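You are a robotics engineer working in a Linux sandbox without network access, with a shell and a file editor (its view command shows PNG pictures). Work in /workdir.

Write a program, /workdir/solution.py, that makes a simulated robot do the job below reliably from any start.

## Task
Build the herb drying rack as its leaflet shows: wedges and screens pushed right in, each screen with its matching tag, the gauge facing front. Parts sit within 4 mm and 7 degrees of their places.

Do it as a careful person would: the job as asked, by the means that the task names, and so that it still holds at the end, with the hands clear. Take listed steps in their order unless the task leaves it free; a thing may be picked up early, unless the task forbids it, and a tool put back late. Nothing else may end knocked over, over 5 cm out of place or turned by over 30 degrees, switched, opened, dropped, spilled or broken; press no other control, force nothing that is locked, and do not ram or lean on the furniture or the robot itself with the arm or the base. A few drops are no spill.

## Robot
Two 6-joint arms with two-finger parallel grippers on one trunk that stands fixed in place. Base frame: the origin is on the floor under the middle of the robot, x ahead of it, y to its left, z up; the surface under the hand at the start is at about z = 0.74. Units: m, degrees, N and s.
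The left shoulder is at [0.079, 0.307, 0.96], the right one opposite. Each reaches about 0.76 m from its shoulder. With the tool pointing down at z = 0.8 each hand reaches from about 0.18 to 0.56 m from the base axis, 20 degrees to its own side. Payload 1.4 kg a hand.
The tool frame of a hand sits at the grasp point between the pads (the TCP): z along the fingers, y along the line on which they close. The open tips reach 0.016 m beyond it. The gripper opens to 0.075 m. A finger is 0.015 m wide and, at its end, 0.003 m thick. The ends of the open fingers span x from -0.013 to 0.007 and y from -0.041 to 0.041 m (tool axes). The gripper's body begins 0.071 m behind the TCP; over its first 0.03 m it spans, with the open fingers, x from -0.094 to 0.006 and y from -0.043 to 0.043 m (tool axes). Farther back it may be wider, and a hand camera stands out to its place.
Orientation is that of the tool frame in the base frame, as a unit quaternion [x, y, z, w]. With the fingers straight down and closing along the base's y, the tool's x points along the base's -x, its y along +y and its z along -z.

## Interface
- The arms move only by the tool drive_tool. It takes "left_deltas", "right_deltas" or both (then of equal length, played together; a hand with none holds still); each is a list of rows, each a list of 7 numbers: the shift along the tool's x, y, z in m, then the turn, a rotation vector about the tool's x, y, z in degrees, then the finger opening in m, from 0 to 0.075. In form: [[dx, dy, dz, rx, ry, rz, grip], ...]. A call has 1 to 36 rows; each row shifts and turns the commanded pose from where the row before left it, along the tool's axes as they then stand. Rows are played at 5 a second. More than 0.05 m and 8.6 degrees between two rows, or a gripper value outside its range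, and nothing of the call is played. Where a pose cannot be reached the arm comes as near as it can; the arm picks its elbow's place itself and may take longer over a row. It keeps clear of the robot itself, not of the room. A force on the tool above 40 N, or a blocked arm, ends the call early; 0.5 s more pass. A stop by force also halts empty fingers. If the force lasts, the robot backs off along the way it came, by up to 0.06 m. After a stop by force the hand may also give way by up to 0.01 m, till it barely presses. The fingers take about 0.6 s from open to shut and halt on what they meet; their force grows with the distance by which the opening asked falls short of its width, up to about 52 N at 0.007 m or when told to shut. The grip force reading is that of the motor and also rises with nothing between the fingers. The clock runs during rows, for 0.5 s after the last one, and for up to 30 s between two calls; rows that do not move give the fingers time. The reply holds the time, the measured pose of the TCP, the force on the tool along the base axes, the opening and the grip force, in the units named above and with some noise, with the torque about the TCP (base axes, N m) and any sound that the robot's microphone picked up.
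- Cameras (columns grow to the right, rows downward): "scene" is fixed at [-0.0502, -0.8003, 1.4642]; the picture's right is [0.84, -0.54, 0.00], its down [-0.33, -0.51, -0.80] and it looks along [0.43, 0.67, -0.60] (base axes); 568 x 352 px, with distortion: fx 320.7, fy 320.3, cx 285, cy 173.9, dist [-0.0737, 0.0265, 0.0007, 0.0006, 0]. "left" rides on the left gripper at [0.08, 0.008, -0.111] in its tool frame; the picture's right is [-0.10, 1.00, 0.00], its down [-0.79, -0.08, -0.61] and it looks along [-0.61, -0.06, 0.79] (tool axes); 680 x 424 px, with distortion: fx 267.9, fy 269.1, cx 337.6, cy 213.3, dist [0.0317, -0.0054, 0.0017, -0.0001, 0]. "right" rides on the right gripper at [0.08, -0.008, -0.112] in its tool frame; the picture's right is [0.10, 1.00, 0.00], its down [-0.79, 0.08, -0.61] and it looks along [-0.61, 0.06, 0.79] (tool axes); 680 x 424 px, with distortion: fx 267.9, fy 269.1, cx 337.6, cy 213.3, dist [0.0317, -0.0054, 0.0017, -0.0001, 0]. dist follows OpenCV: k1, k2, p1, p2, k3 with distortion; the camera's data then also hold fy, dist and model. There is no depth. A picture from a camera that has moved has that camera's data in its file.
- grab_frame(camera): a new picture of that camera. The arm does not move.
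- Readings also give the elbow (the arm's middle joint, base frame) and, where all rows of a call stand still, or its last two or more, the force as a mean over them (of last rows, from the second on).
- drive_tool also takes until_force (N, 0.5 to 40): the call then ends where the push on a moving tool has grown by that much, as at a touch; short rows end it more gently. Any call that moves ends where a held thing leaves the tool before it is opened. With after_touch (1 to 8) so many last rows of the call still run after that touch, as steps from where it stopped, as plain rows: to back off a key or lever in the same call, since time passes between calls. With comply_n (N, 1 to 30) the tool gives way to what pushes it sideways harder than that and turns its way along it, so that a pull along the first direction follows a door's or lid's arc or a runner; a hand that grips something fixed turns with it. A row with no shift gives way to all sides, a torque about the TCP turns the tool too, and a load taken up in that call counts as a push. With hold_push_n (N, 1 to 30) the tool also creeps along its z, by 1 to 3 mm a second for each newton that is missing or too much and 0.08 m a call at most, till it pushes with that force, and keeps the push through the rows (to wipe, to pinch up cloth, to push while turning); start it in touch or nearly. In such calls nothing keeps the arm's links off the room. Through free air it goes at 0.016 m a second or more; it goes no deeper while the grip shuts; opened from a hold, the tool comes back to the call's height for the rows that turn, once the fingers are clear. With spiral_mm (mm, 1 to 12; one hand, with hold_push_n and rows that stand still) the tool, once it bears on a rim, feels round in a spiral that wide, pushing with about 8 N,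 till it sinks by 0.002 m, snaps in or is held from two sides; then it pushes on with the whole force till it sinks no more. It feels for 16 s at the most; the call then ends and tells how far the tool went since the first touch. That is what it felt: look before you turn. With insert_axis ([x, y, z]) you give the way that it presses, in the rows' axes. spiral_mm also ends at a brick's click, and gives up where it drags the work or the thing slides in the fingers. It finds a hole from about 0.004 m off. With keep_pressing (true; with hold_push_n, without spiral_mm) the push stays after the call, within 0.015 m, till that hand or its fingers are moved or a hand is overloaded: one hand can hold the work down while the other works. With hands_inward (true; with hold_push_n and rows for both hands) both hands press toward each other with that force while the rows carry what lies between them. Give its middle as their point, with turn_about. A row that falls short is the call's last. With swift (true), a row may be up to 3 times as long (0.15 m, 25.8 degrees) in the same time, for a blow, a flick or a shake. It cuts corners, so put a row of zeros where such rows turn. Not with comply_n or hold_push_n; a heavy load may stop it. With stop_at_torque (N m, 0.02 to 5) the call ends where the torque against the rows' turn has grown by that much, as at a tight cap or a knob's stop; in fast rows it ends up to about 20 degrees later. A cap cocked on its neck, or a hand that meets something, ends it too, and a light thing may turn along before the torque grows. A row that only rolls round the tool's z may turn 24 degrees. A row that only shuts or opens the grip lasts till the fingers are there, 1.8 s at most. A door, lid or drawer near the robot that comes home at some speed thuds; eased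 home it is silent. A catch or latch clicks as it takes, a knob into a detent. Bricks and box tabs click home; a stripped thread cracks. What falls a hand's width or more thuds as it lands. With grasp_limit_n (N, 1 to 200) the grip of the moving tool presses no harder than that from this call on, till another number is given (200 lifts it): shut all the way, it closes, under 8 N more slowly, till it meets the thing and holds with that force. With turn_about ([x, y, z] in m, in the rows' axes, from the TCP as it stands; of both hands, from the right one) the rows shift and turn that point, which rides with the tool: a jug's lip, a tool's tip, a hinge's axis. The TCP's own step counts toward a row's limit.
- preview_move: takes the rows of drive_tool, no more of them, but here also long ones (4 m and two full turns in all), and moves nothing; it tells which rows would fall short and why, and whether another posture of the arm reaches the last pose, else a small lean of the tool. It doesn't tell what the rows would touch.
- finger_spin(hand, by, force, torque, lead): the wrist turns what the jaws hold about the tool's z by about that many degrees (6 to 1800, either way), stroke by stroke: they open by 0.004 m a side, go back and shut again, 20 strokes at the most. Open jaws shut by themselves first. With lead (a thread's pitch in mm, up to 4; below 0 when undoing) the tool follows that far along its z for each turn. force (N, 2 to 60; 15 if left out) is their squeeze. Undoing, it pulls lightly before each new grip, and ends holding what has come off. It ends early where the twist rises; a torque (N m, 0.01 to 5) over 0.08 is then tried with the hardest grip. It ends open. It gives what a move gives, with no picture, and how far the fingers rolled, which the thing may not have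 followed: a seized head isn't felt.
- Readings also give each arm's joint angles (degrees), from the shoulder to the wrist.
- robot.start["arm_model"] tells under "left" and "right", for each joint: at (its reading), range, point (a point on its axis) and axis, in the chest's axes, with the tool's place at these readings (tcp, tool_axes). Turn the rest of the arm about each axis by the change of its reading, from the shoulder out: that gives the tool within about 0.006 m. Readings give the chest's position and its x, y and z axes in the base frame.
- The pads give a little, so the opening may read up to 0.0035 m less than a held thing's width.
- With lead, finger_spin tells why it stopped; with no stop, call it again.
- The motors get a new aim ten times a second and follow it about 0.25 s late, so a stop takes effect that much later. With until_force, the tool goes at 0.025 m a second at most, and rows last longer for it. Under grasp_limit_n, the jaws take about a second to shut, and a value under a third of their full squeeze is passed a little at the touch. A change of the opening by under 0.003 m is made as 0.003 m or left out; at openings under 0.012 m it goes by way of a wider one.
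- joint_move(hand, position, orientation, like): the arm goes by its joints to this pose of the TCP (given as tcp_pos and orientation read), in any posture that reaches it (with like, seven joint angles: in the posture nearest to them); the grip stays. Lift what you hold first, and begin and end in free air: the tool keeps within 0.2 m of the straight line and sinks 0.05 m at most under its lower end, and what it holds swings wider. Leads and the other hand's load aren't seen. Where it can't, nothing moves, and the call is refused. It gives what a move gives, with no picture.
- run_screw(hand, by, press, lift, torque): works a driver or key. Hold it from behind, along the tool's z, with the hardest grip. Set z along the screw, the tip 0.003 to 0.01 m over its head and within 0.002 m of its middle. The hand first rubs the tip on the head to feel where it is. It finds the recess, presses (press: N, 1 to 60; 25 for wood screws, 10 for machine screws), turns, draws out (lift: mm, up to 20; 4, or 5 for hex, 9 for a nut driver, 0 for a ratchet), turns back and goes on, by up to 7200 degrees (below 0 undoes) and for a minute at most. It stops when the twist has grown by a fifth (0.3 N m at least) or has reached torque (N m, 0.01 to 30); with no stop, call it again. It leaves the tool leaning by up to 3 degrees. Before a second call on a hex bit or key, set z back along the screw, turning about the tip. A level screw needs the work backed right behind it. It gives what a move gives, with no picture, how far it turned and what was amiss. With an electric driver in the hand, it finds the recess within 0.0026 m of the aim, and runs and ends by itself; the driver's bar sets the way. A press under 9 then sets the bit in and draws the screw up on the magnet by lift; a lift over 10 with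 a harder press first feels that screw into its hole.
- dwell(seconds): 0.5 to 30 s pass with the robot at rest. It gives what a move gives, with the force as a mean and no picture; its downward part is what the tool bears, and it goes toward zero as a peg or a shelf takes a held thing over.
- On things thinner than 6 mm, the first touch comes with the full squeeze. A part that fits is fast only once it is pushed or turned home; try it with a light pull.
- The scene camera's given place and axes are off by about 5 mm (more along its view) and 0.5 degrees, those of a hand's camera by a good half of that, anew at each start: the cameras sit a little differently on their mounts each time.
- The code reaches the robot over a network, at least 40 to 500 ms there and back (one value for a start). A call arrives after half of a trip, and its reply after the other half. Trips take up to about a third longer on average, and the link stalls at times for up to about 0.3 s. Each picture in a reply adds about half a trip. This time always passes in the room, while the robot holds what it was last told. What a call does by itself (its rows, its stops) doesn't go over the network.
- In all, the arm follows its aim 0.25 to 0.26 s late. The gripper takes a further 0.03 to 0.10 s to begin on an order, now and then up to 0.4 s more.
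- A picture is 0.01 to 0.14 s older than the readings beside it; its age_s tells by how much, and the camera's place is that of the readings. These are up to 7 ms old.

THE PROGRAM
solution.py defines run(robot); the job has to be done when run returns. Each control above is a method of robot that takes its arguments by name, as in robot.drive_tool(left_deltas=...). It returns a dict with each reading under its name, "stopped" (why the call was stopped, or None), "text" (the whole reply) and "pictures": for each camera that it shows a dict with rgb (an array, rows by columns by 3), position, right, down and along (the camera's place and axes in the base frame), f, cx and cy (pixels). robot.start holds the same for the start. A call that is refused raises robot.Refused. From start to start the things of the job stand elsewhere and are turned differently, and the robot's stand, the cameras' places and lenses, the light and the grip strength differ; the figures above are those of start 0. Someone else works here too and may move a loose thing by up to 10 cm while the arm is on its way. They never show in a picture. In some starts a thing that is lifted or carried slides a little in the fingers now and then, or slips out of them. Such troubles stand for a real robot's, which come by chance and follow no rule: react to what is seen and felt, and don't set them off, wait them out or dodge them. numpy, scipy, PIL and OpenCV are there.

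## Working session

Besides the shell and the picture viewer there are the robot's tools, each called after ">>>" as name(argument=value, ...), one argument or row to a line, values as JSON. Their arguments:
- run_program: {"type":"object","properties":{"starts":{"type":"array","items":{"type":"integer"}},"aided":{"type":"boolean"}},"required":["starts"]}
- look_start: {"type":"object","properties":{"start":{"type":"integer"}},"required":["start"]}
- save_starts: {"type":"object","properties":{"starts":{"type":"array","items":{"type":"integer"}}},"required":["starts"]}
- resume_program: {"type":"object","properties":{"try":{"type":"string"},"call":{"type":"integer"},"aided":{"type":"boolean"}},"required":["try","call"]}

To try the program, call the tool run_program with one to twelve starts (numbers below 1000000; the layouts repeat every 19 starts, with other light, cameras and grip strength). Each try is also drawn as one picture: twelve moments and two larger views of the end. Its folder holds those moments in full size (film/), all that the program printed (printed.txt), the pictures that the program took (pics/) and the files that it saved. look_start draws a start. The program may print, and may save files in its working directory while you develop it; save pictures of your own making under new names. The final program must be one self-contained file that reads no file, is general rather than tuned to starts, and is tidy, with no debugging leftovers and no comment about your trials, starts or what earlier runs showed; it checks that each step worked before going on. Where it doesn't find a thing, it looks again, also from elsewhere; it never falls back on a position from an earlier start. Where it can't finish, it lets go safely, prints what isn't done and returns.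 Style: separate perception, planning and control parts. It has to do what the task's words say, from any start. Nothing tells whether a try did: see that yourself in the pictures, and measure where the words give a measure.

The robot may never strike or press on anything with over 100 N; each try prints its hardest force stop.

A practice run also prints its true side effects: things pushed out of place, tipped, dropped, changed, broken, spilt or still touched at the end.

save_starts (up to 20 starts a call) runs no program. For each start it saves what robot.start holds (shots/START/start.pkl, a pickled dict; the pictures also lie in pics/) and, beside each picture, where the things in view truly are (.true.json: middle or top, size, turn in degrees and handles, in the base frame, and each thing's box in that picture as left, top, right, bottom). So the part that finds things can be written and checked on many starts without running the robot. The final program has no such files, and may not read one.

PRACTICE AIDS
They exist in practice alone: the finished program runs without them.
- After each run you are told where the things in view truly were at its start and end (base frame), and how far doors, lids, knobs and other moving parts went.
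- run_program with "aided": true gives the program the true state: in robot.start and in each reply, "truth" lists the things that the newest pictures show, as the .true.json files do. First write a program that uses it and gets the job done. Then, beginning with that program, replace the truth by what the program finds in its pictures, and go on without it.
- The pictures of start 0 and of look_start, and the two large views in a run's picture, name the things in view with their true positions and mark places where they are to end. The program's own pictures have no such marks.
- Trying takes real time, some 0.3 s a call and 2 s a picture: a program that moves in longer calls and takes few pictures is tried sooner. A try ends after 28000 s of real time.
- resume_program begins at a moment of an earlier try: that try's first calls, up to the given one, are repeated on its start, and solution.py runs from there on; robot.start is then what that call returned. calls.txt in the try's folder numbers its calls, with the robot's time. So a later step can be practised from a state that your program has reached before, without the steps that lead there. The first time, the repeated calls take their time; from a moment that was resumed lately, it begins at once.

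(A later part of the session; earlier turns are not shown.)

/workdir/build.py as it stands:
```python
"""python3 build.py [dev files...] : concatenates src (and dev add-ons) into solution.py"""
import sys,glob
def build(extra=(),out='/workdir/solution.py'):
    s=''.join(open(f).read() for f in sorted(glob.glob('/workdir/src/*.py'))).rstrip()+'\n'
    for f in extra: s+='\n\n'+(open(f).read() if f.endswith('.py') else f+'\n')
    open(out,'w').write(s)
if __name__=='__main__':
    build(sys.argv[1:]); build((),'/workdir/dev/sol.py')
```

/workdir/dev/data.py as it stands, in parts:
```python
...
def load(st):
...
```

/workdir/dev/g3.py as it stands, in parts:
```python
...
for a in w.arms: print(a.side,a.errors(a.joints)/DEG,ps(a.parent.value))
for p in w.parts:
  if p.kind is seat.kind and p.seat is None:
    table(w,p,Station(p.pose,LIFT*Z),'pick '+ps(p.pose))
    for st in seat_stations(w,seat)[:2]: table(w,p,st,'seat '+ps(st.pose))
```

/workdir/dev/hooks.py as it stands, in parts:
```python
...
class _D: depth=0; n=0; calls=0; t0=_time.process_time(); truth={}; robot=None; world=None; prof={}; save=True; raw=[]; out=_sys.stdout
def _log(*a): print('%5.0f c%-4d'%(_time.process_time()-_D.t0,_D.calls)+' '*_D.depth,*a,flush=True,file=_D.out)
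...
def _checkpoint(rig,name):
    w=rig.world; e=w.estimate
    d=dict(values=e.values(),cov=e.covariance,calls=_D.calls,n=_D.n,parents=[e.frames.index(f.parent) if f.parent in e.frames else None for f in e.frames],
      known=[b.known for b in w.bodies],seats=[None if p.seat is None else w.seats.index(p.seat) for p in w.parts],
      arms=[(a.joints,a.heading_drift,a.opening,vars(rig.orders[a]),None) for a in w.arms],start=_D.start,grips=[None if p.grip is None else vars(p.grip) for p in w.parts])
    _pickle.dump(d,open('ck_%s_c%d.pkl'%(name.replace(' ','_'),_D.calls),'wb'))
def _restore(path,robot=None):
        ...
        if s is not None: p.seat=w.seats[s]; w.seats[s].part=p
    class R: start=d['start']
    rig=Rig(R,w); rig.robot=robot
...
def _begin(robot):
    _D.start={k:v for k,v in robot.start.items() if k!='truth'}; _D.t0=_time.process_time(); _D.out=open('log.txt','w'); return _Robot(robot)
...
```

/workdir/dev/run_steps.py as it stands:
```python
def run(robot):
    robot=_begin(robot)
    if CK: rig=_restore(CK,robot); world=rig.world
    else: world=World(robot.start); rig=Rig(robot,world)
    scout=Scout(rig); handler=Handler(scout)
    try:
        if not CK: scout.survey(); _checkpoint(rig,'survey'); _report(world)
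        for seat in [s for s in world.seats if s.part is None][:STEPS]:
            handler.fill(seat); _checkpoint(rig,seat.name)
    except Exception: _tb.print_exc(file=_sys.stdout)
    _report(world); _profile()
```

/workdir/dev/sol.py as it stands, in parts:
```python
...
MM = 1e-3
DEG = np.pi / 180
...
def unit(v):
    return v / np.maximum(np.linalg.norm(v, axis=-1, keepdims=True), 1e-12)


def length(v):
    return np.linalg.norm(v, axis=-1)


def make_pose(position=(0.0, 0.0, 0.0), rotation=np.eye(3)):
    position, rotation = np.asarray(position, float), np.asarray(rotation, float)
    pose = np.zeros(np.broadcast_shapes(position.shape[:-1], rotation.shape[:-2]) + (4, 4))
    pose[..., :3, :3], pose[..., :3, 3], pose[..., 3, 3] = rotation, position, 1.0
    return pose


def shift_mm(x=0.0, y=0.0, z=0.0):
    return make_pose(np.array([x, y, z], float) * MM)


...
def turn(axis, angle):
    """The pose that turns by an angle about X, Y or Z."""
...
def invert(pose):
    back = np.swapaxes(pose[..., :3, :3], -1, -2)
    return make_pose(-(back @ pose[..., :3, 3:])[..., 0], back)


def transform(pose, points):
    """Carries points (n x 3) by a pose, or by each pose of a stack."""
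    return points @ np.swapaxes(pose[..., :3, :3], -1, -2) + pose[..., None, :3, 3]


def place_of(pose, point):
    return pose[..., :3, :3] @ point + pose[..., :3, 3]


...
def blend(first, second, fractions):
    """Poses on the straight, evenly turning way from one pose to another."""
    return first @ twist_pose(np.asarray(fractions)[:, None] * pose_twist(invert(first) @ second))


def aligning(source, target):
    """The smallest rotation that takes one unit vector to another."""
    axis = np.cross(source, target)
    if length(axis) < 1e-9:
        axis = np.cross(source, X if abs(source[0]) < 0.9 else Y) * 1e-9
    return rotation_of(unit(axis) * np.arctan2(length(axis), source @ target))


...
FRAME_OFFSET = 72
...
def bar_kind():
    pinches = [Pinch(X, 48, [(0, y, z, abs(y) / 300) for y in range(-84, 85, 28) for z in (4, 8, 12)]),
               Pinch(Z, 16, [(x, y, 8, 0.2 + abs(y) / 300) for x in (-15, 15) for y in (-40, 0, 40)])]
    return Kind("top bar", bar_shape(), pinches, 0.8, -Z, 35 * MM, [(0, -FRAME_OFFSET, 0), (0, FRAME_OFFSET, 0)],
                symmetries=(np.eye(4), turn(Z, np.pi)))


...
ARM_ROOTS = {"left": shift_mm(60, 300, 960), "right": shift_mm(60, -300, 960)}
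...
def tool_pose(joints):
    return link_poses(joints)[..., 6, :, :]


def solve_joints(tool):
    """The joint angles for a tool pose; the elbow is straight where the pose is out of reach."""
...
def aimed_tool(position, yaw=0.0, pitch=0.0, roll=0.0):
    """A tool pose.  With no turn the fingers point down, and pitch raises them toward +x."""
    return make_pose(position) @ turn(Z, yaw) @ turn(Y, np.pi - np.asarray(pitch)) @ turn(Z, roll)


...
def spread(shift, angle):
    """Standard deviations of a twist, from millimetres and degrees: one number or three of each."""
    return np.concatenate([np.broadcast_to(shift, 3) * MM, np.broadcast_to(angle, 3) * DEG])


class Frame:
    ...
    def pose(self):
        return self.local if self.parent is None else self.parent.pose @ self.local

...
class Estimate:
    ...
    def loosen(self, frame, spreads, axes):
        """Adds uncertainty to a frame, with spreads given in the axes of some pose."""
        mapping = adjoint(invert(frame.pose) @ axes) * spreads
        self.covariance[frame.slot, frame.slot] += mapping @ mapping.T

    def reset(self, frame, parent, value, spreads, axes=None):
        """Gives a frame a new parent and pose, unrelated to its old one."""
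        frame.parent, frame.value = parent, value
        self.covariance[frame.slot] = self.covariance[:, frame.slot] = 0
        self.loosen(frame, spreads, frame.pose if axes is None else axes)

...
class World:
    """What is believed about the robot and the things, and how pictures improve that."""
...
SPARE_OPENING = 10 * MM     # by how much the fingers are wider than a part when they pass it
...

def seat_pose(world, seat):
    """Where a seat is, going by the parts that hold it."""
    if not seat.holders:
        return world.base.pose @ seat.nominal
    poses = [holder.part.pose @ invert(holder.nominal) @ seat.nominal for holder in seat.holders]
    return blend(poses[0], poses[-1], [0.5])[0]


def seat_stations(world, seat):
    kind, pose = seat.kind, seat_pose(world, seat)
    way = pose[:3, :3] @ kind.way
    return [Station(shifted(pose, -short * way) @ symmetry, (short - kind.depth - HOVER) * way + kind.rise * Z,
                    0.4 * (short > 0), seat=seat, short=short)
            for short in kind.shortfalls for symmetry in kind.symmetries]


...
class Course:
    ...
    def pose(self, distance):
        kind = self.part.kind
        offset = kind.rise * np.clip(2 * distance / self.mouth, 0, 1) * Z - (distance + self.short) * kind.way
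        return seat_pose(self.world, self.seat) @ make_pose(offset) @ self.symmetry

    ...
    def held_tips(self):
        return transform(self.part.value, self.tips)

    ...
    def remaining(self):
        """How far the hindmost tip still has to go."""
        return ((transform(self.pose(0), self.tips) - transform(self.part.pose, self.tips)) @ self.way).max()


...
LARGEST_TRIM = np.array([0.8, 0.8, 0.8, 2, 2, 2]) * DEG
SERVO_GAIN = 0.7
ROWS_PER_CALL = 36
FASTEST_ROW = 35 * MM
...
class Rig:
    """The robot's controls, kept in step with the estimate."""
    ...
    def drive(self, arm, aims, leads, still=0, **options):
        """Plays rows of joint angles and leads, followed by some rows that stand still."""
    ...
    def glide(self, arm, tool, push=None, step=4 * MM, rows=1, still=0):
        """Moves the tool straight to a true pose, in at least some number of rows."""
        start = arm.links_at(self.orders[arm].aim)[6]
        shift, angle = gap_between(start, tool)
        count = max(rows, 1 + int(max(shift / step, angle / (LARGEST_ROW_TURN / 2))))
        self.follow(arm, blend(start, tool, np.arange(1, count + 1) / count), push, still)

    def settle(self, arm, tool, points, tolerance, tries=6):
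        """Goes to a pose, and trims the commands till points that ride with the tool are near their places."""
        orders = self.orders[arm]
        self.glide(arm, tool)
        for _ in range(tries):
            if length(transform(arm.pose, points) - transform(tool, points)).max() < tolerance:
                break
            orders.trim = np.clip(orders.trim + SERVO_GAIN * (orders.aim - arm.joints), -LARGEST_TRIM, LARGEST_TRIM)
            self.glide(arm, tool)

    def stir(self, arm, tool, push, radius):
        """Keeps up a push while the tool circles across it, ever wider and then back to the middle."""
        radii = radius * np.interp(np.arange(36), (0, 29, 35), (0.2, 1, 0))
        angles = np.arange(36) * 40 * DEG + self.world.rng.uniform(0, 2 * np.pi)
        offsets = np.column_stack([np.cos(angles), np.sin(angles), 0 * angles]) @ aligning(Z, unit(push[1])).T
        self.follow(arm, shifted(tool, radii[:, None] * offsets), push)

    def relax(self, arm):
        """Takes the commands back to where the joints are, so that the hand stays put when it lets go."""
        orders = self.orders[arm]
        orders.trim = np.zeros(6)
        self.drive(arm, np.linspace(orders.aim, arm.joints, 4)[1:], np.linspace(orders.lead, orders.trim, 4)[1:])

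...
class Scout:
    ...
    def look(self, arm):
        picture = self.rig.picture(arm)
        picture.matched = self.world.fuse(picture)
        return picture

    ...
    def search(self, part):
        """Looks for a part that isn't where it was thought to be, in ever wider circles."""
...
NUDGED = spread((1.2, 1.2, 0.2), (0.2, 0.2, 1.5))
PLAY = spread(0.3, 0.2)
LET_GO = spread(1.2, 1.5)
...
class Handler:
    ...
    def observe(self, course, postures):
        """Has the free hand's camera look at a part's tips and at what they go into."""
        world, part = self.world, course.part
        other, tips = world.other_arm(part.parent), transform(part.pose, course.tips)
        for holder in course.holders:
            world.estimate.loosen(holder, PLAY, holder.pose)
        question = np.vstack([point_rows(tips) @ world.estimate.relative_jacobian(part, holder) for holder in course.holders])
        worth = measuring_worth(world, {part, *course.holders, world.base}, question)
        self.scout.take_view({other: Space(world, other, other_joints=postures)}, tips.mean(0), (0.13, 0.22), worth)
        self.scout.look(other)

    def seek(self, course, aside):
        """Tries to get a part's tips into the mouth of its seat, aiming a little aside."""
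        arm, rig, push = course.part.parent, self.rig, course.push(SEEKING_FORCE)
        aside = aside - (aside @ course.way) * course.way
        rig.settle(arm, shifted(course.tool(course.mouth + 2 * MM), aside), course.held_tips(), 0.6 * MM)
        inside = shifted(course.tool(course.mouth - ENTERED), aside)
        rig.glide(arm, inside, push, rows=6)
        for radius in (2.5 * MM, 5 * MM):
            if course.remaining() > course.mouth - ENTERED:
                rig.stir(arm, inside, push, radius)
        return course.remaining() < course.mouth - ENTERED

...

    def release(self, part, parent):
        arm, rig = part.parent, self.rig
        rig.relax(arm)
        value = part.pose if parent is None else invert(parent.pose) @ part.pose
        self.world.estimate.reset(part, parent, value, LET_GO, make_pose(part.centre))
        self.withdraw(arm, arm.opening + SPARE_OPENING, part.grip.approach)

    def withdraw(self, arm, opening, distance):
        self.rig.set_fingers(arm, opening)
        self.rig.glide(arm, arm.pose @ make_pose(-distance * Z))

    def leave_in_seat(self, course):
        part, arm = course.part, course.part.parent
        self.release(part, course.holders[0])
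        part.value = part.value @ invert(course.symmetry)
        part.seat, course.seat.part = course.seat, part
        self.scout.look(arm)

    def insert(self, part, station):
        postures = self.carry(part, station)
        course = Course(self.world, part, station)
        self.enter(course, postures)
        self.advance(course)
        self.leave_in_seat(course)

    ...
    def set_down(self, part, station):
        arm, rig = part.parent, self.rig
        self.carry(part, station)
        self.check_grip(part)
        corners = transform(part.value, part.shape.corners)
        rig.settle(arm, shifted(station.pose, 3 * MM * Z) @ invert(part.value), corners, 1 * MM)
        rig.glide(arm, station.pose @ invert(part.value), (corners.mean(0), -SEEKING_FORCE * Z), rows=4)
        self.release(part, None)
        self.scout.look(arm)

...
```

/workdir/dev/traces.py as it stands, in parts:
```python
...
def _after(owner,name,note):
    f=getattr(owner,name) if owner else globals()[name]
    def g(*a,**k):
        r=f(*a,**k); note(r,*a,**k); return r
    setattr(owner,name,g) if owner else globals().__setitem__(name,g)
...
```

```bash
cd /workdir; grep -v "truth c" runs/015_start0/log.txt | cut -c7-190
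```

```text
c40   fill [right frame]
c40    plan side frame l8 c0.17 (78.6 337.4 194.2|0.8 -80.0 -1.0) > (64.0 -71.9 197.8|0.0 -80.0 0.0) short 0
c40    plan side frame None
c40    take side frame
c43     pic 21 left OK sidf 0.79/0.8/988 sidf 0.95/0.9/1247
c47       settle err [ 0.2 -0.7  0. ] trim [-0.   0.2 -0.3 -0.1  0.4  0.1] f [1.4, -0.1, -1.2] 
c48       width 7.7 force 52
c49       settle err [ 0.8 -0.7 -1.4] trim [-0.   0.2 -0.3 -0.1  0.4  0.1] f [-2.8, 0.7, -1.1] 
c49     check_grip side frame
c50      pic 22 left OK sidf 0.89/0.6/951 sidf 1.03/0.9/1664
c50    insert side frame
c51       travel err [-0.7  0.7  3.7] trim [0. 0. 0. 0. 0. 0.] f [-1.5, 2.2, -1.3] 
c51     check_grip side frame
c52      pic 23 left OK sidf 0.84/0.8/944
c52     observe 
c54      pic 24 right OK racb 0.52/0.1/1132 sidf 1.04/0.6/1991 sidf 0.74/0.9/917 cals 0.82/0.8/412 chas 0.85/0.5/1348
c54     seek 
c61        settle err [-0.1  0.5 -3.5] trim [ 0.1  0.3 -0.3  0.3  0.  -0. ] f [-2.4, 3.8, -1.2] rem 16.5/18 side [-0.4  0.9 -0.  -0.4  0.9 -0. ]
c62        glide err [ 0.1  0.6 -0.2] trim [ 0.1  0.3 -0.3  0.3  0.  -0. ] f [-1.7, 1.3, -0.1] rem 14.8/18 side [-0.5  0.7 -0.  -0.5  0.8 -0.1]
c62      -> True
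c62     advance 
c63        glide err [0.5 0.5 0.4] trim [ 0.1  0.3 -0.3  0.3  0.  -0. ] f [0.2, 0.5, 0.1] rem 0.5/18 side [ 0.   1.1 -0.   0.   1.3 -0.1]
c64        glide err [-0.3  0.5 -1.3] trim [ 0.1  0.3 -0.3  0.3  0.  -0. ] f [-0.6, 0.9, 2.1] rem -1.2/18 side [-0.4  1.2 -0.  -0.4  1.3 -0.1]
c64     release side frame rack base
c65        relax err [-0.7 -0.2  1.7] trim [0. 0. 0. 0. 0. 0.] f [2.2, -3.9, 1.9] rem 0.6/18 side [ 0.3  1.3 -0.2  0.3  1.6  0. ]
c68     pic 25 left OK sidf 0.71/0.7/1069
c68     SEATED right frame off (1.3 2.0 0.5|0.5 -0.1 0.7)
c68   fill [left frame]
c68    plan side frame l8 c0.14 (81.0 393.2 199.4|-0.0 -49.9 -0.1) > (66.4 71.9 203.2|-0.1 -50.0 -0.0) short 0
c68    take side frame
c70     pic 26 left OK sidf 0.98/0.7/1419
c73       settle err [-0.4 -0.1 -0.2] trim [ 0.   0.6 -0.7  0.2  0.1  0. ] f [-1.8, 0.6, -0.3] 
c74       width 7.7 force 52
c76       settle err [ 0.1 -0.2 -1.2] trim [ 0.   0.2 -0.8  0.6  0.1  0. ] f [1.0, 0.3, -1.9] 
c76     check_grip side frame
c77      pic 27 left OK sidf 0.90/0.6/1271
c77    insert side frame
c78       travel err [-0.9 -0.4  3.4] trim [0. 0. 0. 0. 0. 0.] f [-1.5, 2.8, -1.5] 
c78     check_grip side frame
c79      pic 28 left OK sidf 0.86/0.9/2607 sidf 0.84/0.6/1283
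c79     observe 
c81      pic 29 right OK racb 0.81/-0.0/661 sidf 0.64/0.7/995 sidf 0.79/0.7/1521 nets 0.59/0.3/522 chas 0.38/0.7/1108
c81     seek 
c88        settle err [ 0.1 -1.1  1.9] trim [ 0.2 -0.  -0.2  0.2 -0.1  0. ] f [1.6, -0.3, 0.1] rem 22.1/18 side [ 1.1 -1.5  0.   1.1 -1.4 -0.3]
c89        glide err [-1.3 -0.8 -2.1] trim [ 0.2 -0.  -0.2  0.2 -0.1  0. ] f [2.0, -1.6, -0.8] rem 13.0/18 side [-1.6 -0.5 -0.2 -1.6 -0.4 -0. ]
c89      -> True
c89     advance 
c90        glide err [-0.8 -0.1  0.1] trim [ 0.2 -0.  -0.2  0.2 -0.1  0. ] f [2.8, -2.3, 2.3] rem 0.1/18 side [-1.  -0.2 -0.  -1.  -0.  -0. ]
c91        glide err [-1.   0.2 -0.4] trim [ 0.2 -0.  -0.2  0.2 -0.1  0. ] f [4.0, -5.0, 2.3] rem -0.2/18 side [-2.1  0.2 -0.3 -2.1  0.2 -0. ]
c91     release side frame rack base
c92        relax err [-1.6 -1.3  0.5] trim [0. 0. 0. 0. 0. 0.] f [1.6, -2.1, 1.3] rem 0.2/18 side [-2.3 -0.6 -0.2 -2.3 -0.8 -0. ]
c95     pic 30 left OK sidf 0.77/0.9/3298 sidf 0.95/0.4/1484
c95     SEATED left frame off (5.5 -0.7 0.7|0.5 -0.7 -0.1)
c95   fill [top bar]
c95    plan top bar r48 c4.80 (43.6 -329.9 20.9|0.2 -30.2 -0.2) > (-144.6 -416.1 104.4|-146.8 60.0 -0.0) short 0
c95    take top bar
c98     pic 31 right OK worb 0.92/0.7/517 sidf 0.94/0.6/654 topb 1.18/0.8/955 nets 1.05/0.6/699 chas 0.79/0.3/1665
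c100      settle err [-0.2  0.3  0.2] trim [ 0.1  0.3 -0.2 -0.3 -0.3  0.3] f [-1.4, -0.1, 0.5] 
c101      width 47.4 force 52
c103      settle err [ 1.  -0.9  1. ] trim [ 0.  -0.4  0.  -0.3 -0.2  0.2] f [1.6, -0.9, -0.7] 
c103    check_grip top bar
c104     pic 32 right OK worb 0.88/0.5/515 topb 1.25/0.8/985 nets 0.97/0.7/498 chas 0.82/0.3/1872
c104   set_down top bar
c106      travel err [-0.3 -0.3 -0.7] trim [0. 0. 0. 0. 0. 0.] f [0.3, 0.1, 0.1] 
c106    check_grip top bar
c107     pic 33 right OK worb 1.13/0.5/1106 topb 1.19/0.5/993 nets 0.94/0.6/1118
c110      settle err [-0.6 -0.6 -0. ] trim [ 0.1  0.1 -0.1  0.1  0.4 -0.1] f [-0.4, 0.2, -0.3] 
c111      glide err [-0.7 -0.4  0.6] trim [ 0.1  0.1 -0.1  0.1  0.4 -0.1] f [0.3, 0.7, 0.4] 
c111    release top bar None
c112       relax err [-0.1  0.   0.1] trim [0. 0. 0. 0. 0. 0.] f [-0.1, 0.7, 0.4] 
c115    pic 34 right OK worb 0.95/0.6/1246 topb 1.19/0.6/1002 nets 0.97/0.6/1169
c115   plan top bar r48 c0.31 (-135.9 -410.1 80.9|32.7 24.7 -0.2) > (72.4 18.5 212.1|90.5 -65.1 -0.1) short 0
c115   take top bar
c119    pic 35 right OK topb 1.23/1.0/408
c121      settle err [-0.3  0.2  0.4] trim [-0.   0.1  0.1 -0.2 -0.2 -0.2] f [0.7, 0.2, 0.3] 
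c122      width 47.4 force 52
c123      settle err [-1.4  0.1 -3.7] trim [-0.   0.1  0.1 -0.2 -0.2 -0.2] f [2.0, -1.3, -2.8] 
c123    check_grip top bar
c124     pic 36 right OK topb 0.95/0.8/774
c124   insert top bar
c124    park left
c125      travel err [-1.1  0.4 -3.9] trim [-0.   0.1  0.1 -0.2 -0.2 -0.2] f [0.1, 0.4, -1.1] 
c125    !! Setback there is no free way for the right arm
c125  board (455.2 -121.4 752.5|-4.7 0.0 0.0)
c125    nettle tag        True (-115.2 334.0 5.0|0.4 -0.0 0.1) 
c125    calendula tag     True (-115.2 395.7 5.1|0.5 0.0 -0.0) 
c125  {'plan_path': (13, 39), 'picture': (16, 1), 'fuse': (16, 10), 'check_grip': (7, 4), 'take': (4, 9), 'ranked_views': (4, 4), 'observe': (2, 27), 'seek': (2, 0), 'advance': (2, 0),
```

```bash
cd /workdir && cat > dev/run_exp5.py <<'E'
def run(robot):
    robot=_begin(robot); world=World(robot.start); rig=Rig(robot,world); arm=world.arms[1]; rec=[]; rng=np.random.default_rng(1)
    def note(tag): o=rig.orders[arm]; rec.append((tag,o.aim+o.lead,arm.joints.copy(),np.array(_D.reply['right_joint angles']),np.array(_D.reply['right_tcp_pos']),_D.reply['time']))
    def go(q,rows=1,still=0,tag=''): rig.drive(arm,np.linspace(rig.orders[arm].aim,q,rows+1)[1:],np.zeros((rows,6)),still); note(tag)
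    for k,goal in enumerate((aimed_tool((0.52,-0.1,0.99),20*DEG,60*DEG),aimed_tool((0.4,-0.13,0.92),20*DEG,30*DEG))):
        q0=solve_joints(invert(ARM_ROOTS['right'])@goal); go(q0,20,1,'arrive')
        for i in range(5): go(q0,tag='wait')
        for j in range(5):
            s=(0.1 if j<3 else 0.15)*DEG
            for d in [*range(1,9),*range(7,-9,-1),*range(-6,1,2)]: go(q0+d*s*np.eye(6)[j],tag='j%d'%j)
        for i in range(8):
            r=rng.normal(0,1.5*DEG,6); go(q0+r,3,tag='away')
            pat=np.array([1,1,1,2,2,2])*DEG*0.7
            n=12; aims=q0+np.array([(-1)**m*(1-m/n) for m in range(n+1)])[:,None]*pat
            rig.drive(arm,np.repeat(aims,1+i%2,0),np.zeros(((n+1)*(1+i%2),6))); note('shake%d'%(i%2))
    _pickle.dump(rec,open('rec.pkl','wb'))
E
python3 build.py dev/hooks.py dev/run_exp5.py
```

```text
(no output)
```

>>> run_program(
  starts=[0],
  aided=true,
)

```text
start 0: the program ran to its end; ended at 385 s after 324 calls; force stops 0; side effects: none; picture: runs/016_start0/film.png
truly, at the start (base frame, m): side frame middle [0.575, 0.26, 0.872], turned -95.0 degrees; side frame middle [0.57, 0.208, 0.872], turned 85.0 degrees; top bar middle [0.474, -0.455, 0.76], turned -5.0 degrees; wedge key middle [0.4, -0.573, 0.752], turned 117.0 degrees; wedge key middle [0.257, -0.479, 0.764], turned 27.0 degrees; humidity gauge middle [0.498, -0.523, 0.788], turned -95.0 degrees; nettle screen middle [0.357, -0.32, 0.76], turned -95.0 degrees; nettle tag middle [0.366, 0.22, 0.771], turned -95.0 degrees; calendula screen middle [0.551, 0.075, 0.76], turned -95.0 degrees; calendula tag middle [0.371, 0.282, 0.771], turned -95.0 degrees; lavender screen middle [0.392, 0.089, 0.76], turned -95.0 degrees; lavender tag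 middle [0.435, 0.214, 0.771], turned -95.0 degrees; chamomile screen middle [0.516, -0.334, 0.76], turned -95.0 degrees; chamomile tag middle [0.441, 0.276, 0.771], turned -95.0 degrees; teal work board middle [0.452, -0.122, 0.757], turned -95.0 degrees; rack base middle [0.527, -0.129, 0.765], turned -95.0 degrees
truly, at the end (base frame, m): side frame middle [0.575, 0.26, 0.872], turned -95.0 degrees; side frame middle [0.57, 0.208, 0.872], turned 85.0 degrees; top bar middle [0.474, -0.455, 0.76], turned -5.0 degrees; wedge key middle [0.4, -0.573, 0.752], turned 117.0 degrees; wedge key middle [0.257, -0.479, 0.764], turned 27.0 degrees; humidity gauge middle [0.498, -0.523, 0.788], turned -95.0 degrees; nettle screen middle [0.357, -0.32, 0.76], turned -95.0 degrees; nettle tag middle [0.366, 0.22, 0.771], turned -95.0 degrees; calendula screen middle [0.551, 0.075, 0.76], turned -95.0 degrees; calendula tag middle [0.371, 0.282, 0.771], turned -95.0 degrees; lavender screen middle [0.392, 0.089, 0.76], turned -95.0 degrees; lavender tag middle [0.435, 0.214, 0.771], turned -95.0 degrees; chamomile screen middle [0.516, -0.334, 0.76], turned -95.0 degrees; chamomile tag middle [0.441, 0.276, 0.771], turned -95.0 degrees; teal work board middle [0.452, -0.122, 0.757], turned -95.0 degrees; rack base middle [0.527, -0.129, 0.765], turned -95.0 degrees
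```

```bash
cd /workdir/dev && export OMP_NUM_THREADS=1 OPENBLAS_NUM_THREADS=1 && cat > k7.py <<'E'
import pickle
from sol import *
np.set_printoptions(precision=1,suppress=True,linewidth=220)
rec=pickle.load(open('/workdir/runs/016_start0/rec.pkl','rb'))
im=np.full((700,1500,3),255,np.uint8)
for k,R in enumerate((rec[:162],rec[162:])):
    q0=R[0][1]; c=np.array([r[1]-q0 for r in R])/DEG; m=np.array([r[2]-q0 for r in R])/DEG
    raw=np.array([r[3][[0,1,3,4,5,6]] for r in R]); raw=raw*np.sign([np.corrcoef(raw[:,j],m[:,j])[0,1] for j in range(6)]); raw+=(m-raw).mean(0)
    for j in range(5):
        y0=35+70*(j+5*k)
        for v,col in ((c,(0,0,0)),(raw,(0,0,255))):
            cv2.polylines(im,[np.column_stack([np.arange(146)*10,y0-v[:146,j]*30]).astype(np.int32)],False,col,1,cv2.LINE_AA)
    for r in R:
        if r[0] in('away','shake0','shake1'): print(r[0],(tool_pose(r[2])-tool_pose(r[1]))[:3,3]/MM,end='\n' if r[0]!='away' else '   ')
cv2.imwrite('/workdir/v/a.png',im)
E
python3 k7.py
```

```text
away [-0.2 -1.7  1.6]   shake0 [-0.7 -0.4 -1. ]
away [-0.5  0.2  1.8]   shake1 [-0.1 -1.9 -0.5]
away [-1.8 -0.2 -4.2]   shake0 [-1.8 -0.3 -1.1]
away [-0.9 -0.  -3.2]   shake1 [-1.1 -0.7 -1.3]
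away [-0.8  0.4 -3.5]   shake0 [-0.8 -0.5 -1.1]
away [-0.6 -2.1 -4.7]   shake1 [-1.  -0.5 -2. ]
away [-1.3  1.2 -3.2]   shake0 [-1.7 -0.6 -2.1]
away [-1.5  0.7 -3.7]   shake1 [-0.8 -0.3 -1.7]
away [-0.9 -0.9  1.1]   shake0 [-1.7  0.3 -1.1]
away [-1.4  0.6 -2.5]   shake1 [-2.2  0.6 -1.5]
away [-3.5 -0.5 -2.1]   shake0 [-2.2  0.3 -2. ]
away [-2.2 -0.7 -1.7]   shake1 [-3.2  0.3 -1.3]
away [-2.4  2.2 -0. ]   shake0 [-2.6  1.6 -1. ]
away [-1.1  1.7 -1.5]   shake1 [-2.8  0.8 -2.2]
away [-4.  -0.2 -1.5]   shake0 [-3.4  0.3 -1.5]
away [-3.5 -1.6 -1.4]   shake1 [-3.5  0.6 -1.7]
```

View /workdir/v/a.png

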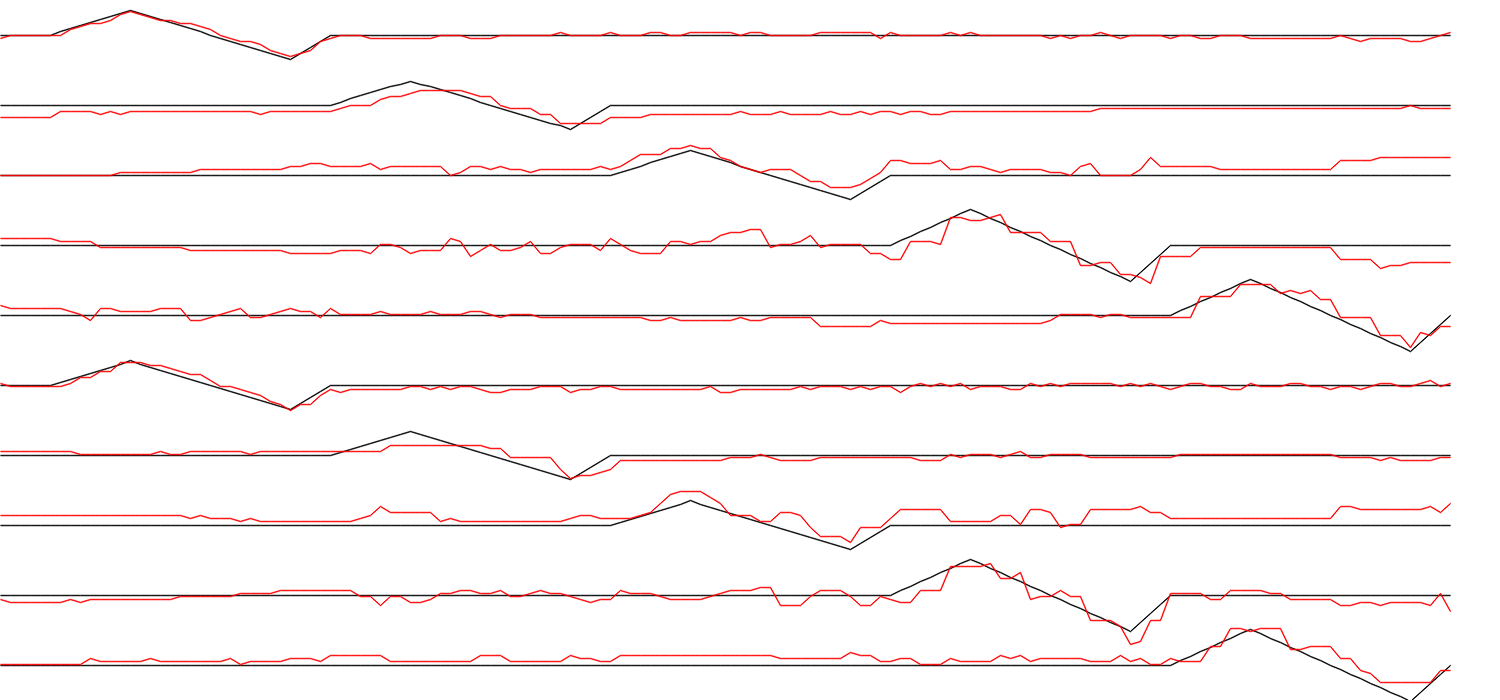

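```bash
cd /workdir
cat > dev/ed.py <<'E'
"""tiny edit helper: from ed import sub"""
def sub(f,a,b,n=1):
    p='/workdir/'+(f if '/' in f else __import__('glob').glob('/workdir/src/%s*'%f)[0][9:]); s=open(p).read()
    assert s.count(a)==n or (n==0 and a in s),(f,s.count(a),a[:70]); open(p,'w').write(s.replace(a,b))
def span(f,a,b,new):
    p='/workdir/'+(f if '/' in f else __import__('glob').glob('/workdir/src/%s*'%f)[0][9:]); s=open(p).read()
    i=s.index(a); j=s.index(b,i) if b else len(s); open(p,'w').write(s[:i]+new+s[j:])
E
cd dev && python3 - <<'E'
from ed import *
sub('60','SERVO_GAIN = 0.7\n','TRIM_GAINS = (0.8, 0.55, 0.45, 0.4, 0.4, 0.4, 0.4, 0.4)\n')
span('60','    def settle(','    def stir(','''    def settle(self, arm, tool, points, tolerance, free_way=0 * Z):
        """Goes to a pose, and trims the commands till points that ride with the tool are near their
        places.  Along a free way they need be only a third as near."""
        orders = self.orders[arm]
        self.glide(arm, tool)
        for gain in TRIM_GAINS:
            errors = transform(arm.pose, points) - transform(tool, points)
            if length(errors - 2 / 3 * np.outer(errors @ free_way, free_way)).max() < tolerance:
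                break
            orders.trim = np.clip(orders.trim + gain * (orders.aim - arm.joints), -LARGEST_TRIM, LARGEST_TRIM)
            self.glide(arm, tool)

''')
sub('74','course.held_tips(), 0.6 * MM)','course.held_tips(), 0.8 * MM, course.way)')
sub('25','symmetries=(np.eye(4), turn(Z, np.pi)))','symmetries=(np.eye(4), turn(Z, np.pi)), level=True)')
span('52','def seat_pose(','def seat_stations','''def seat_pose(world, seat):
    """Where a seat is, going by the parts that hold it."""
    if not seat.holders:
        return world.base.pose @ seat.nominal
    poses = [holder.part.pose @ invert(holder.nominal) @ seat.nominal for holder in seat.holders]
    if len(poses) == 1:
        return poses[0]
    right, left = (place_of(pose, side * FRAME_OFFSET * MM * Y) for pose, side in zip(poses, (-1, 1)))
    rotation = blend(*poses, [0.5])[0, :3, :3]
    return make_pose((left + right) / 2, aligning(rotation[:, 1], unit(left - right)) @ rotation)


''')
span('74','    def release(','    def withdraw','''    def release(self, part, parent, pose, spreads):
        """Lets go of a part, which then has about some pose."""
        arm = part.parent
        self.rig.relax(arm)
        self.world.estimate.reset(part, parent, pose if parent is None else invert(parent.pose) @ pose, spreads)
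        self.withdraw(arm, arm.opening + SPARE_OPENING, part.grip.approach)

''')
span('74','    def leave_in_seat(','    def insert(','''    def leave_in_seat(self, course):
        part, arm, way = course.part, course.part.parent, course.part.kind.way
        short = course.short and course.short + course.remaining()
        self.release(part, course.holders[0], seat_pose(self.world, course.seat) @ make_pose(-short * way),
                     PLAY + np.pad(np.abs(way), (0, 3)) * (2 * MM if short else 0))
        part.seat, course.seat.part = course.seat, part
        self.scout.look(arm)

''')
sub('74','        self.release(part, None)\n','        self.release(part, None, station.pose, LET_GO)\n')
sub('74','PLAY = spread(0.3, 0.2)','PLAY = spread(0.5, 0.3)\nSHAKEN = spread(0.2, 0.15)')
sub('74','world.estimate.loosen(holder, PLAY, holder.pose)','world.estimate.loosen(holder, SHAKEN, holder.pose)')
sub('dev/hooks.py',"    class R: start","    for p in w.parts:\n        if p.name=='top bar' and p.pose[2,2]<0: p.value=p.value@shift_mm(z=8)@turn(X,np.pi)@shift_mm(z=-8)\n    class R: start")
open('traces.py','a').write('''_pp=plan_path
def plan_path(w,arm,goal,opening,*a):
    t=_time.process_time(); r=_pp(w,arm,goal,opening,*a); t=_time.process_time()-t
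    if t>3 or r is None: _D.goal=(arm.side,goal); _log('path',arm.side,'%.0fs'%t,'NONE' if r is None else 'ok'); _checkpoint(_D.rig,'path%d'%_time.process_time())
    return r
_after(Rig,'__init__',lambda r,s,*a:setattr(_D,'rig',s))
''')
sub('dev/hooks.py',"start=_D.start,grips=","goal=getattr(_D,'goal',None),start=_D.start,grips=")
E
cd .. && python3 build.py dev/hooks.py dev/traces.py dev/run_steps.py "CK='/workdir/runs/011_start0/ck_survey_c40.pkl';STEPS=7"
```

```text
(no output)
```

>>> resume_program(
  try="011_start0",
  call=40,
  aided=true,
)

```text
start 0: the program ran to its end; ended at 291 s after 58 calls; force stops 0; side effects: dr bar is still touched; picture: runs/017_start0/film.png
truly, at the start (base frame, m): side frame middle [0.575, 0.26, 0.872], turned -95.0 degrees; side frame middle [0.57, 0.208, 0.872], turned 85.0 degrees; top bar middle [0.474, -0.455, 0.76], turned -5.0 degrees; wedge key middle [0.4, -0.573, 0.752], turned 117.0 degrees; wedge key middle [0.257, -0.479, 0.764], turned 27.0 degrees; humidity gauge middle [0.498, -0.523, 0.788], turned -95.0 degrees; nettle screen middle [0.357, -0.32, 0.76], turned -95.0 degrees; nettle tag middle [0.366, 0.22, 0.771], turned -95.0 degrees; calendula screen middle [0.551, 0.075, 0.76], turned -95.0 degrees; calendula tag middle [0.371, 0.282, 0.771], turned -95.0 degrees; lavender screen middle [0.392, 0.089, 0.76], turned -95.0 degrees; lavender tag middle [0.435, 0.214, 0.771], turned -95.0 degrees; chamomile screen middle [0.516, -0.334, 0.76], turned -95.0 degrees; chamomile tag middle [0.441, 0.276, 0.771], turned -95.0 degrees; teal work board middle [0.452, -0.122, 0.757], turned -95.0 degrees; rack base middle [0.527, -0.129, 0.765], turned -95.0 degrees
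truly, at the end (base frame, m): side frame middle [0.533, -0.059, 0.876], turned -95.0 degrees; side frame middle [0.52, -0.198, 0.876], turned 85.0 degrees; top bar middle [0.472, -0.456, 0.782], turned -6.0 degrees; wedge key middle [0.4, -0.573, 0.752], turned 117.0 degrees; wedge key middle [0.257, -0.479, 0.764], turned 27.0 degrees; humidity gauge middle [0.498, -0.523, 0.788], turned -95.0 degrees; nettle screen middle [0.357, -0.32, 0.76], turned -95.0 degrees; calendula screen middle [0.551, 0.075, 0.76], turned -95.0 degrees; lavender screen middle [0.392, 0.089, 0.76], turned -95.0 degrees; chamomile screen middle [0.516, -0.334, 0.76], turned -95.0 degrees; rack base middle [0.527, -0.129, 0.765], turned -95.0 degrees; teal work board middle [0.452, -0.122, 0.757], turned -95.0 degrees; herb drying rack leaflet middle [0.76, -0.136, 0.873], turned -98.0 degrees; wrapped soap middle [0.48, -0.788, 0.749], turned -11.0 degrees
Traceback (most recent call last):
  File "solution.py", line 2705, in run
    handler.fill(seat); _checkpoint(rig,seat.name)
    ~~~~~~~~~~~~^^^^^^
  File "solution.py", line 2581, in g
    r=_f(*a,**k)
  File "solution.py", line 2549, in fill
    self.take(part, transfer)
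    ~~~~~~~~~^^^^^^^^^^^^^^^^
  File "solution.py", line 2581, in g
    r=_f(*a,**k)
  File "solution.py", line 2418, in take
    self.check_grip(part)
    ~~~~~~~~~~~~~~~^^^^^^
  File "solution.py", line 2581, in g
    r=_f(*a,**k)
  File "solution.py", line 2427, in check_grip
    raise Setback(f"the {part.name} isn't seen in the hand")
<run_path>.Setback: the top bar isn't seen in the hand
```

```bash
cd /workdir; ls; ls runs | tail -5; wc -l src/*.py dev/*.py; grep -v "truth c" runs/017_start0/log.txt | cut -c7-190 | tail -40; ls runs/017_start0
```

```text
build.py
dev
pics
runs
shots
solution.py
src
start0
tab.py
tab.txt
v
013_start19
014_start0
015_start0
016_start0
017_start0
    27 src/00_head.py
   142 src/10_geometry.py
   261 src/20_shapes.py
   102 src/25_parts.py
   151 src/30_arm.py
   158 src/40_estimate.py
   253 src/42_picture.py
   267 src/44_world.py
   134 src/46_find.py
   203 src/50_space.py
   291 src/52_grips.py
    77 src/54_views.py
   174 src/60_control.py
   127 src/70_scout.py
   189 src/74_handle.py
    14 dev/data.py
     7 dev/ed.py
    41 dev/explib.py
    15 dev/g1.py
    25 dev/g2.py
    10 dev/g3.py
    25 dev/h1.py
    97 dev/hooks.py
    39 dev/k1.py
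    34 dev/k2.py
    12 dev/k3.py
     8 dev/k4.py
     7 dev/k5.py
    15 dev/k6.py
    15 dev/k7.py
    24 dev/kin.py
    32 dev/kin2.py
    28 dev/lay.py
    97 dev/lib0.py
    12 dev/m1.py
    18 dev/m2.py
    23 dev/m3.py
     8 dev/m4.py
    17 dev/m5.py
   164 dev/meas.py
    47 dev/mmodel.py
    14 dev/p1.py
    35 dev/r1.py
    27 dev/run_data.py
    34 dev/run_exp1.py
    12 dev/run_exp2.py
    18 dev/run_exp3.py
    13 dev/run_exp4.py
    16 dev/run_exp5.py
    11 dev/run_steps.py
     6 dev/run_survey.py
    32 dev/s1.py
     6 dev/sh.py
    18 dev/show.py
  2556 dev/sol.py
    38 dev/survey1.py
    60 dev/survey2.py
    10 dev/t1.py
     8 dev/t10.py
    10 dev/t2.py
    28 dev/t3.py
    25 dev/t4.py
    26 dev/t5.py
    12 dev/t6.py
    12 dev/t7.py
    30 dev/t8.py
    20 dev/t9.py
    37 dev/traces.py
    18 dev/vis.py
  6522 total
c70       settle err [-0.3 -0.4  0.7] trim [-0.   0.3 -0.4 -0.2  0.4 -0.1] f [-1.7, -0.1, -1.0] 
c71       width 7.7 force 52
c73       settle err [-0.1  0.7 -2.2] trim [-0.   0.  -0.8  0.9  0.3  0.1] f [0.1, 0.1, -1.8] 
c73     check_grip side frame
c74      pic 27 left OK sidf 0.89/0.6/1265
c74    insert side frame
c75       travel err [-0.6  0.6  3.1] trim [0. 0. 0. 0. 0. 0.] f [5.2, -5.4, 1.3] 
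c75     check_grip side frame
c76      pic 28 left OK sidf 0.82/0.9/2014 sidf 0.87/0.5/1262
c76     observe 
c76      path right 9s NONE
c76      path right 7s NONE
c76      path right 10s NONE
c78      pic 29 right OK worb 0.88/0.6/707 racb 0.69/0.5/695 sidf 0.67/0.7/1332 sidf 0.60/0.8/1456 nets 0.62/0.4/445 cals 0.77/0.7/844 chas 0.69/0.5/1476
c78     seek 
c81        settle err [0.  0.5 0.6] trim [ 0.1  0.5 -0.7  0.4  0.1  0.1] f [-3.8, 2.2, -3.3] rem 20.7/18 side [ 0.2 -0.5  0.   0.2 -0.5 -0.2]
c82        glide err [-0.6 -0.4 -4.2] trim [ 0.1  0.5 -0.7  0.4  0.1  0.1] f [0.6, -1.2, 0.3] rem 10.8/18 side [-0.8  0.4 -0.2 -0.8  0.4 -0. ]
c82      -> True
c82     advance 
c83        glide err [ 0.1 -0.1  0.2] trim [ 0.1  0.5 -0.7  0.4  0.1  0.1] f [2.0, -1.1, 4.2] rem 0.3/18 side [ 0.7  0.6  0.   0.7  0.4 -0.1]
c84        glide err [-0.9  0.2 -0.5] trim [ 0.1  0.5 -0.7  0.4  0.1  0.1] f [-0.4, 2.2, 0.9] rem -0.4/18 side [-0.4  0.5 -0.  -0.4  0.6 -0.1]
c84     release side frame rack base (75.3 71.9 25.8|179.8 0.2 0.1)
c85        relax err [-0.8 -0.4  1.3] trim [0. 0. 0. 0. 0. 0.] f [1.2, -1.3, 1.5] rem 1.2/18 side [ 0.3 -0.2  0.   0.3 -0.  -0.6]
c88     pic 30 left OK sidf 0.73/0.9/3256 sidf 0.86/0.5/1472
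c88     SEATED left frame off (0.5 0.0 0.8|0.2 0.3 -0.2)
c88   fill [top bar]
c88    plan top bar r48 c0.81 (68.9 -329.8 18.3|0.1 -50.2 0.0) > (73.0 18.6 223.0|90.7 -50.1 -0.8) short 0
c88    take top bar
c91     pic 31 right OK worb 0.58/0.7/558 sidf 1.02/0.6/1006 topb 1.15/1.0/1118 nets 0.95/0.9/606 chas 0.61/0.2/1789
c94       settle err [ 0.2 -0.2 -0.5] trim [ 0.   0.4 -0.2 -0.2 -0.2  0.1] f [-0.4, 0.2, 1.5] 
c95       width 47.4 force 52
c96       settle err [-1.2  0.5 -3.4] trim [ 0.   0.4 -0.2 -0.2 -0.2  0.1] f [-1.6, -0.1, -0.5] 
c96     check_grip top bar
c97      pic 32 right OK topb 0.03/0.8/923
c98      pic 33 right OK topb -0.03/0.8/891
c98      !! Setback the top bar isn't seen in the hand
c98   board (454.3 -121.6 752.2|-4.7 0.0 0.0)
c98     nettle tag        True (-115.2 334.0 5.0|0.4 -0.0 0.1) 
c98     calendula tag     True (-115.2 395.7 5.1|0.5 0.0 -0.0) 
c98   {'plan_path': (10, 32), 'picture': (13, 1), 'fuse': (13, 6), 'check_grip': (5, 3), 'take': (3, 8), 'ranked_views': (4, 4), 'observe': (2, 33), 'seek': (2, 0), 'advance': (2, 0), 
calls.txt
ck_left_frame_c88.pkl
ck_path25_c76.pkl
ck_path34_c76.pkl
ck_path44_c76.pkl
ck_right_frame_c64.pkl
film
film.png
log.txt
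o_021.jpg
o_022.jpg
o_023.jpg
o_024.jpg
o_025.jpg
o_026.jpg
o_027.jpg
o_028.jpg
o_029.jpg
o_030.jpg
o_031.jpg
o_032.jpg
o_033.jpg
pics
printed.txt
solution.py
```

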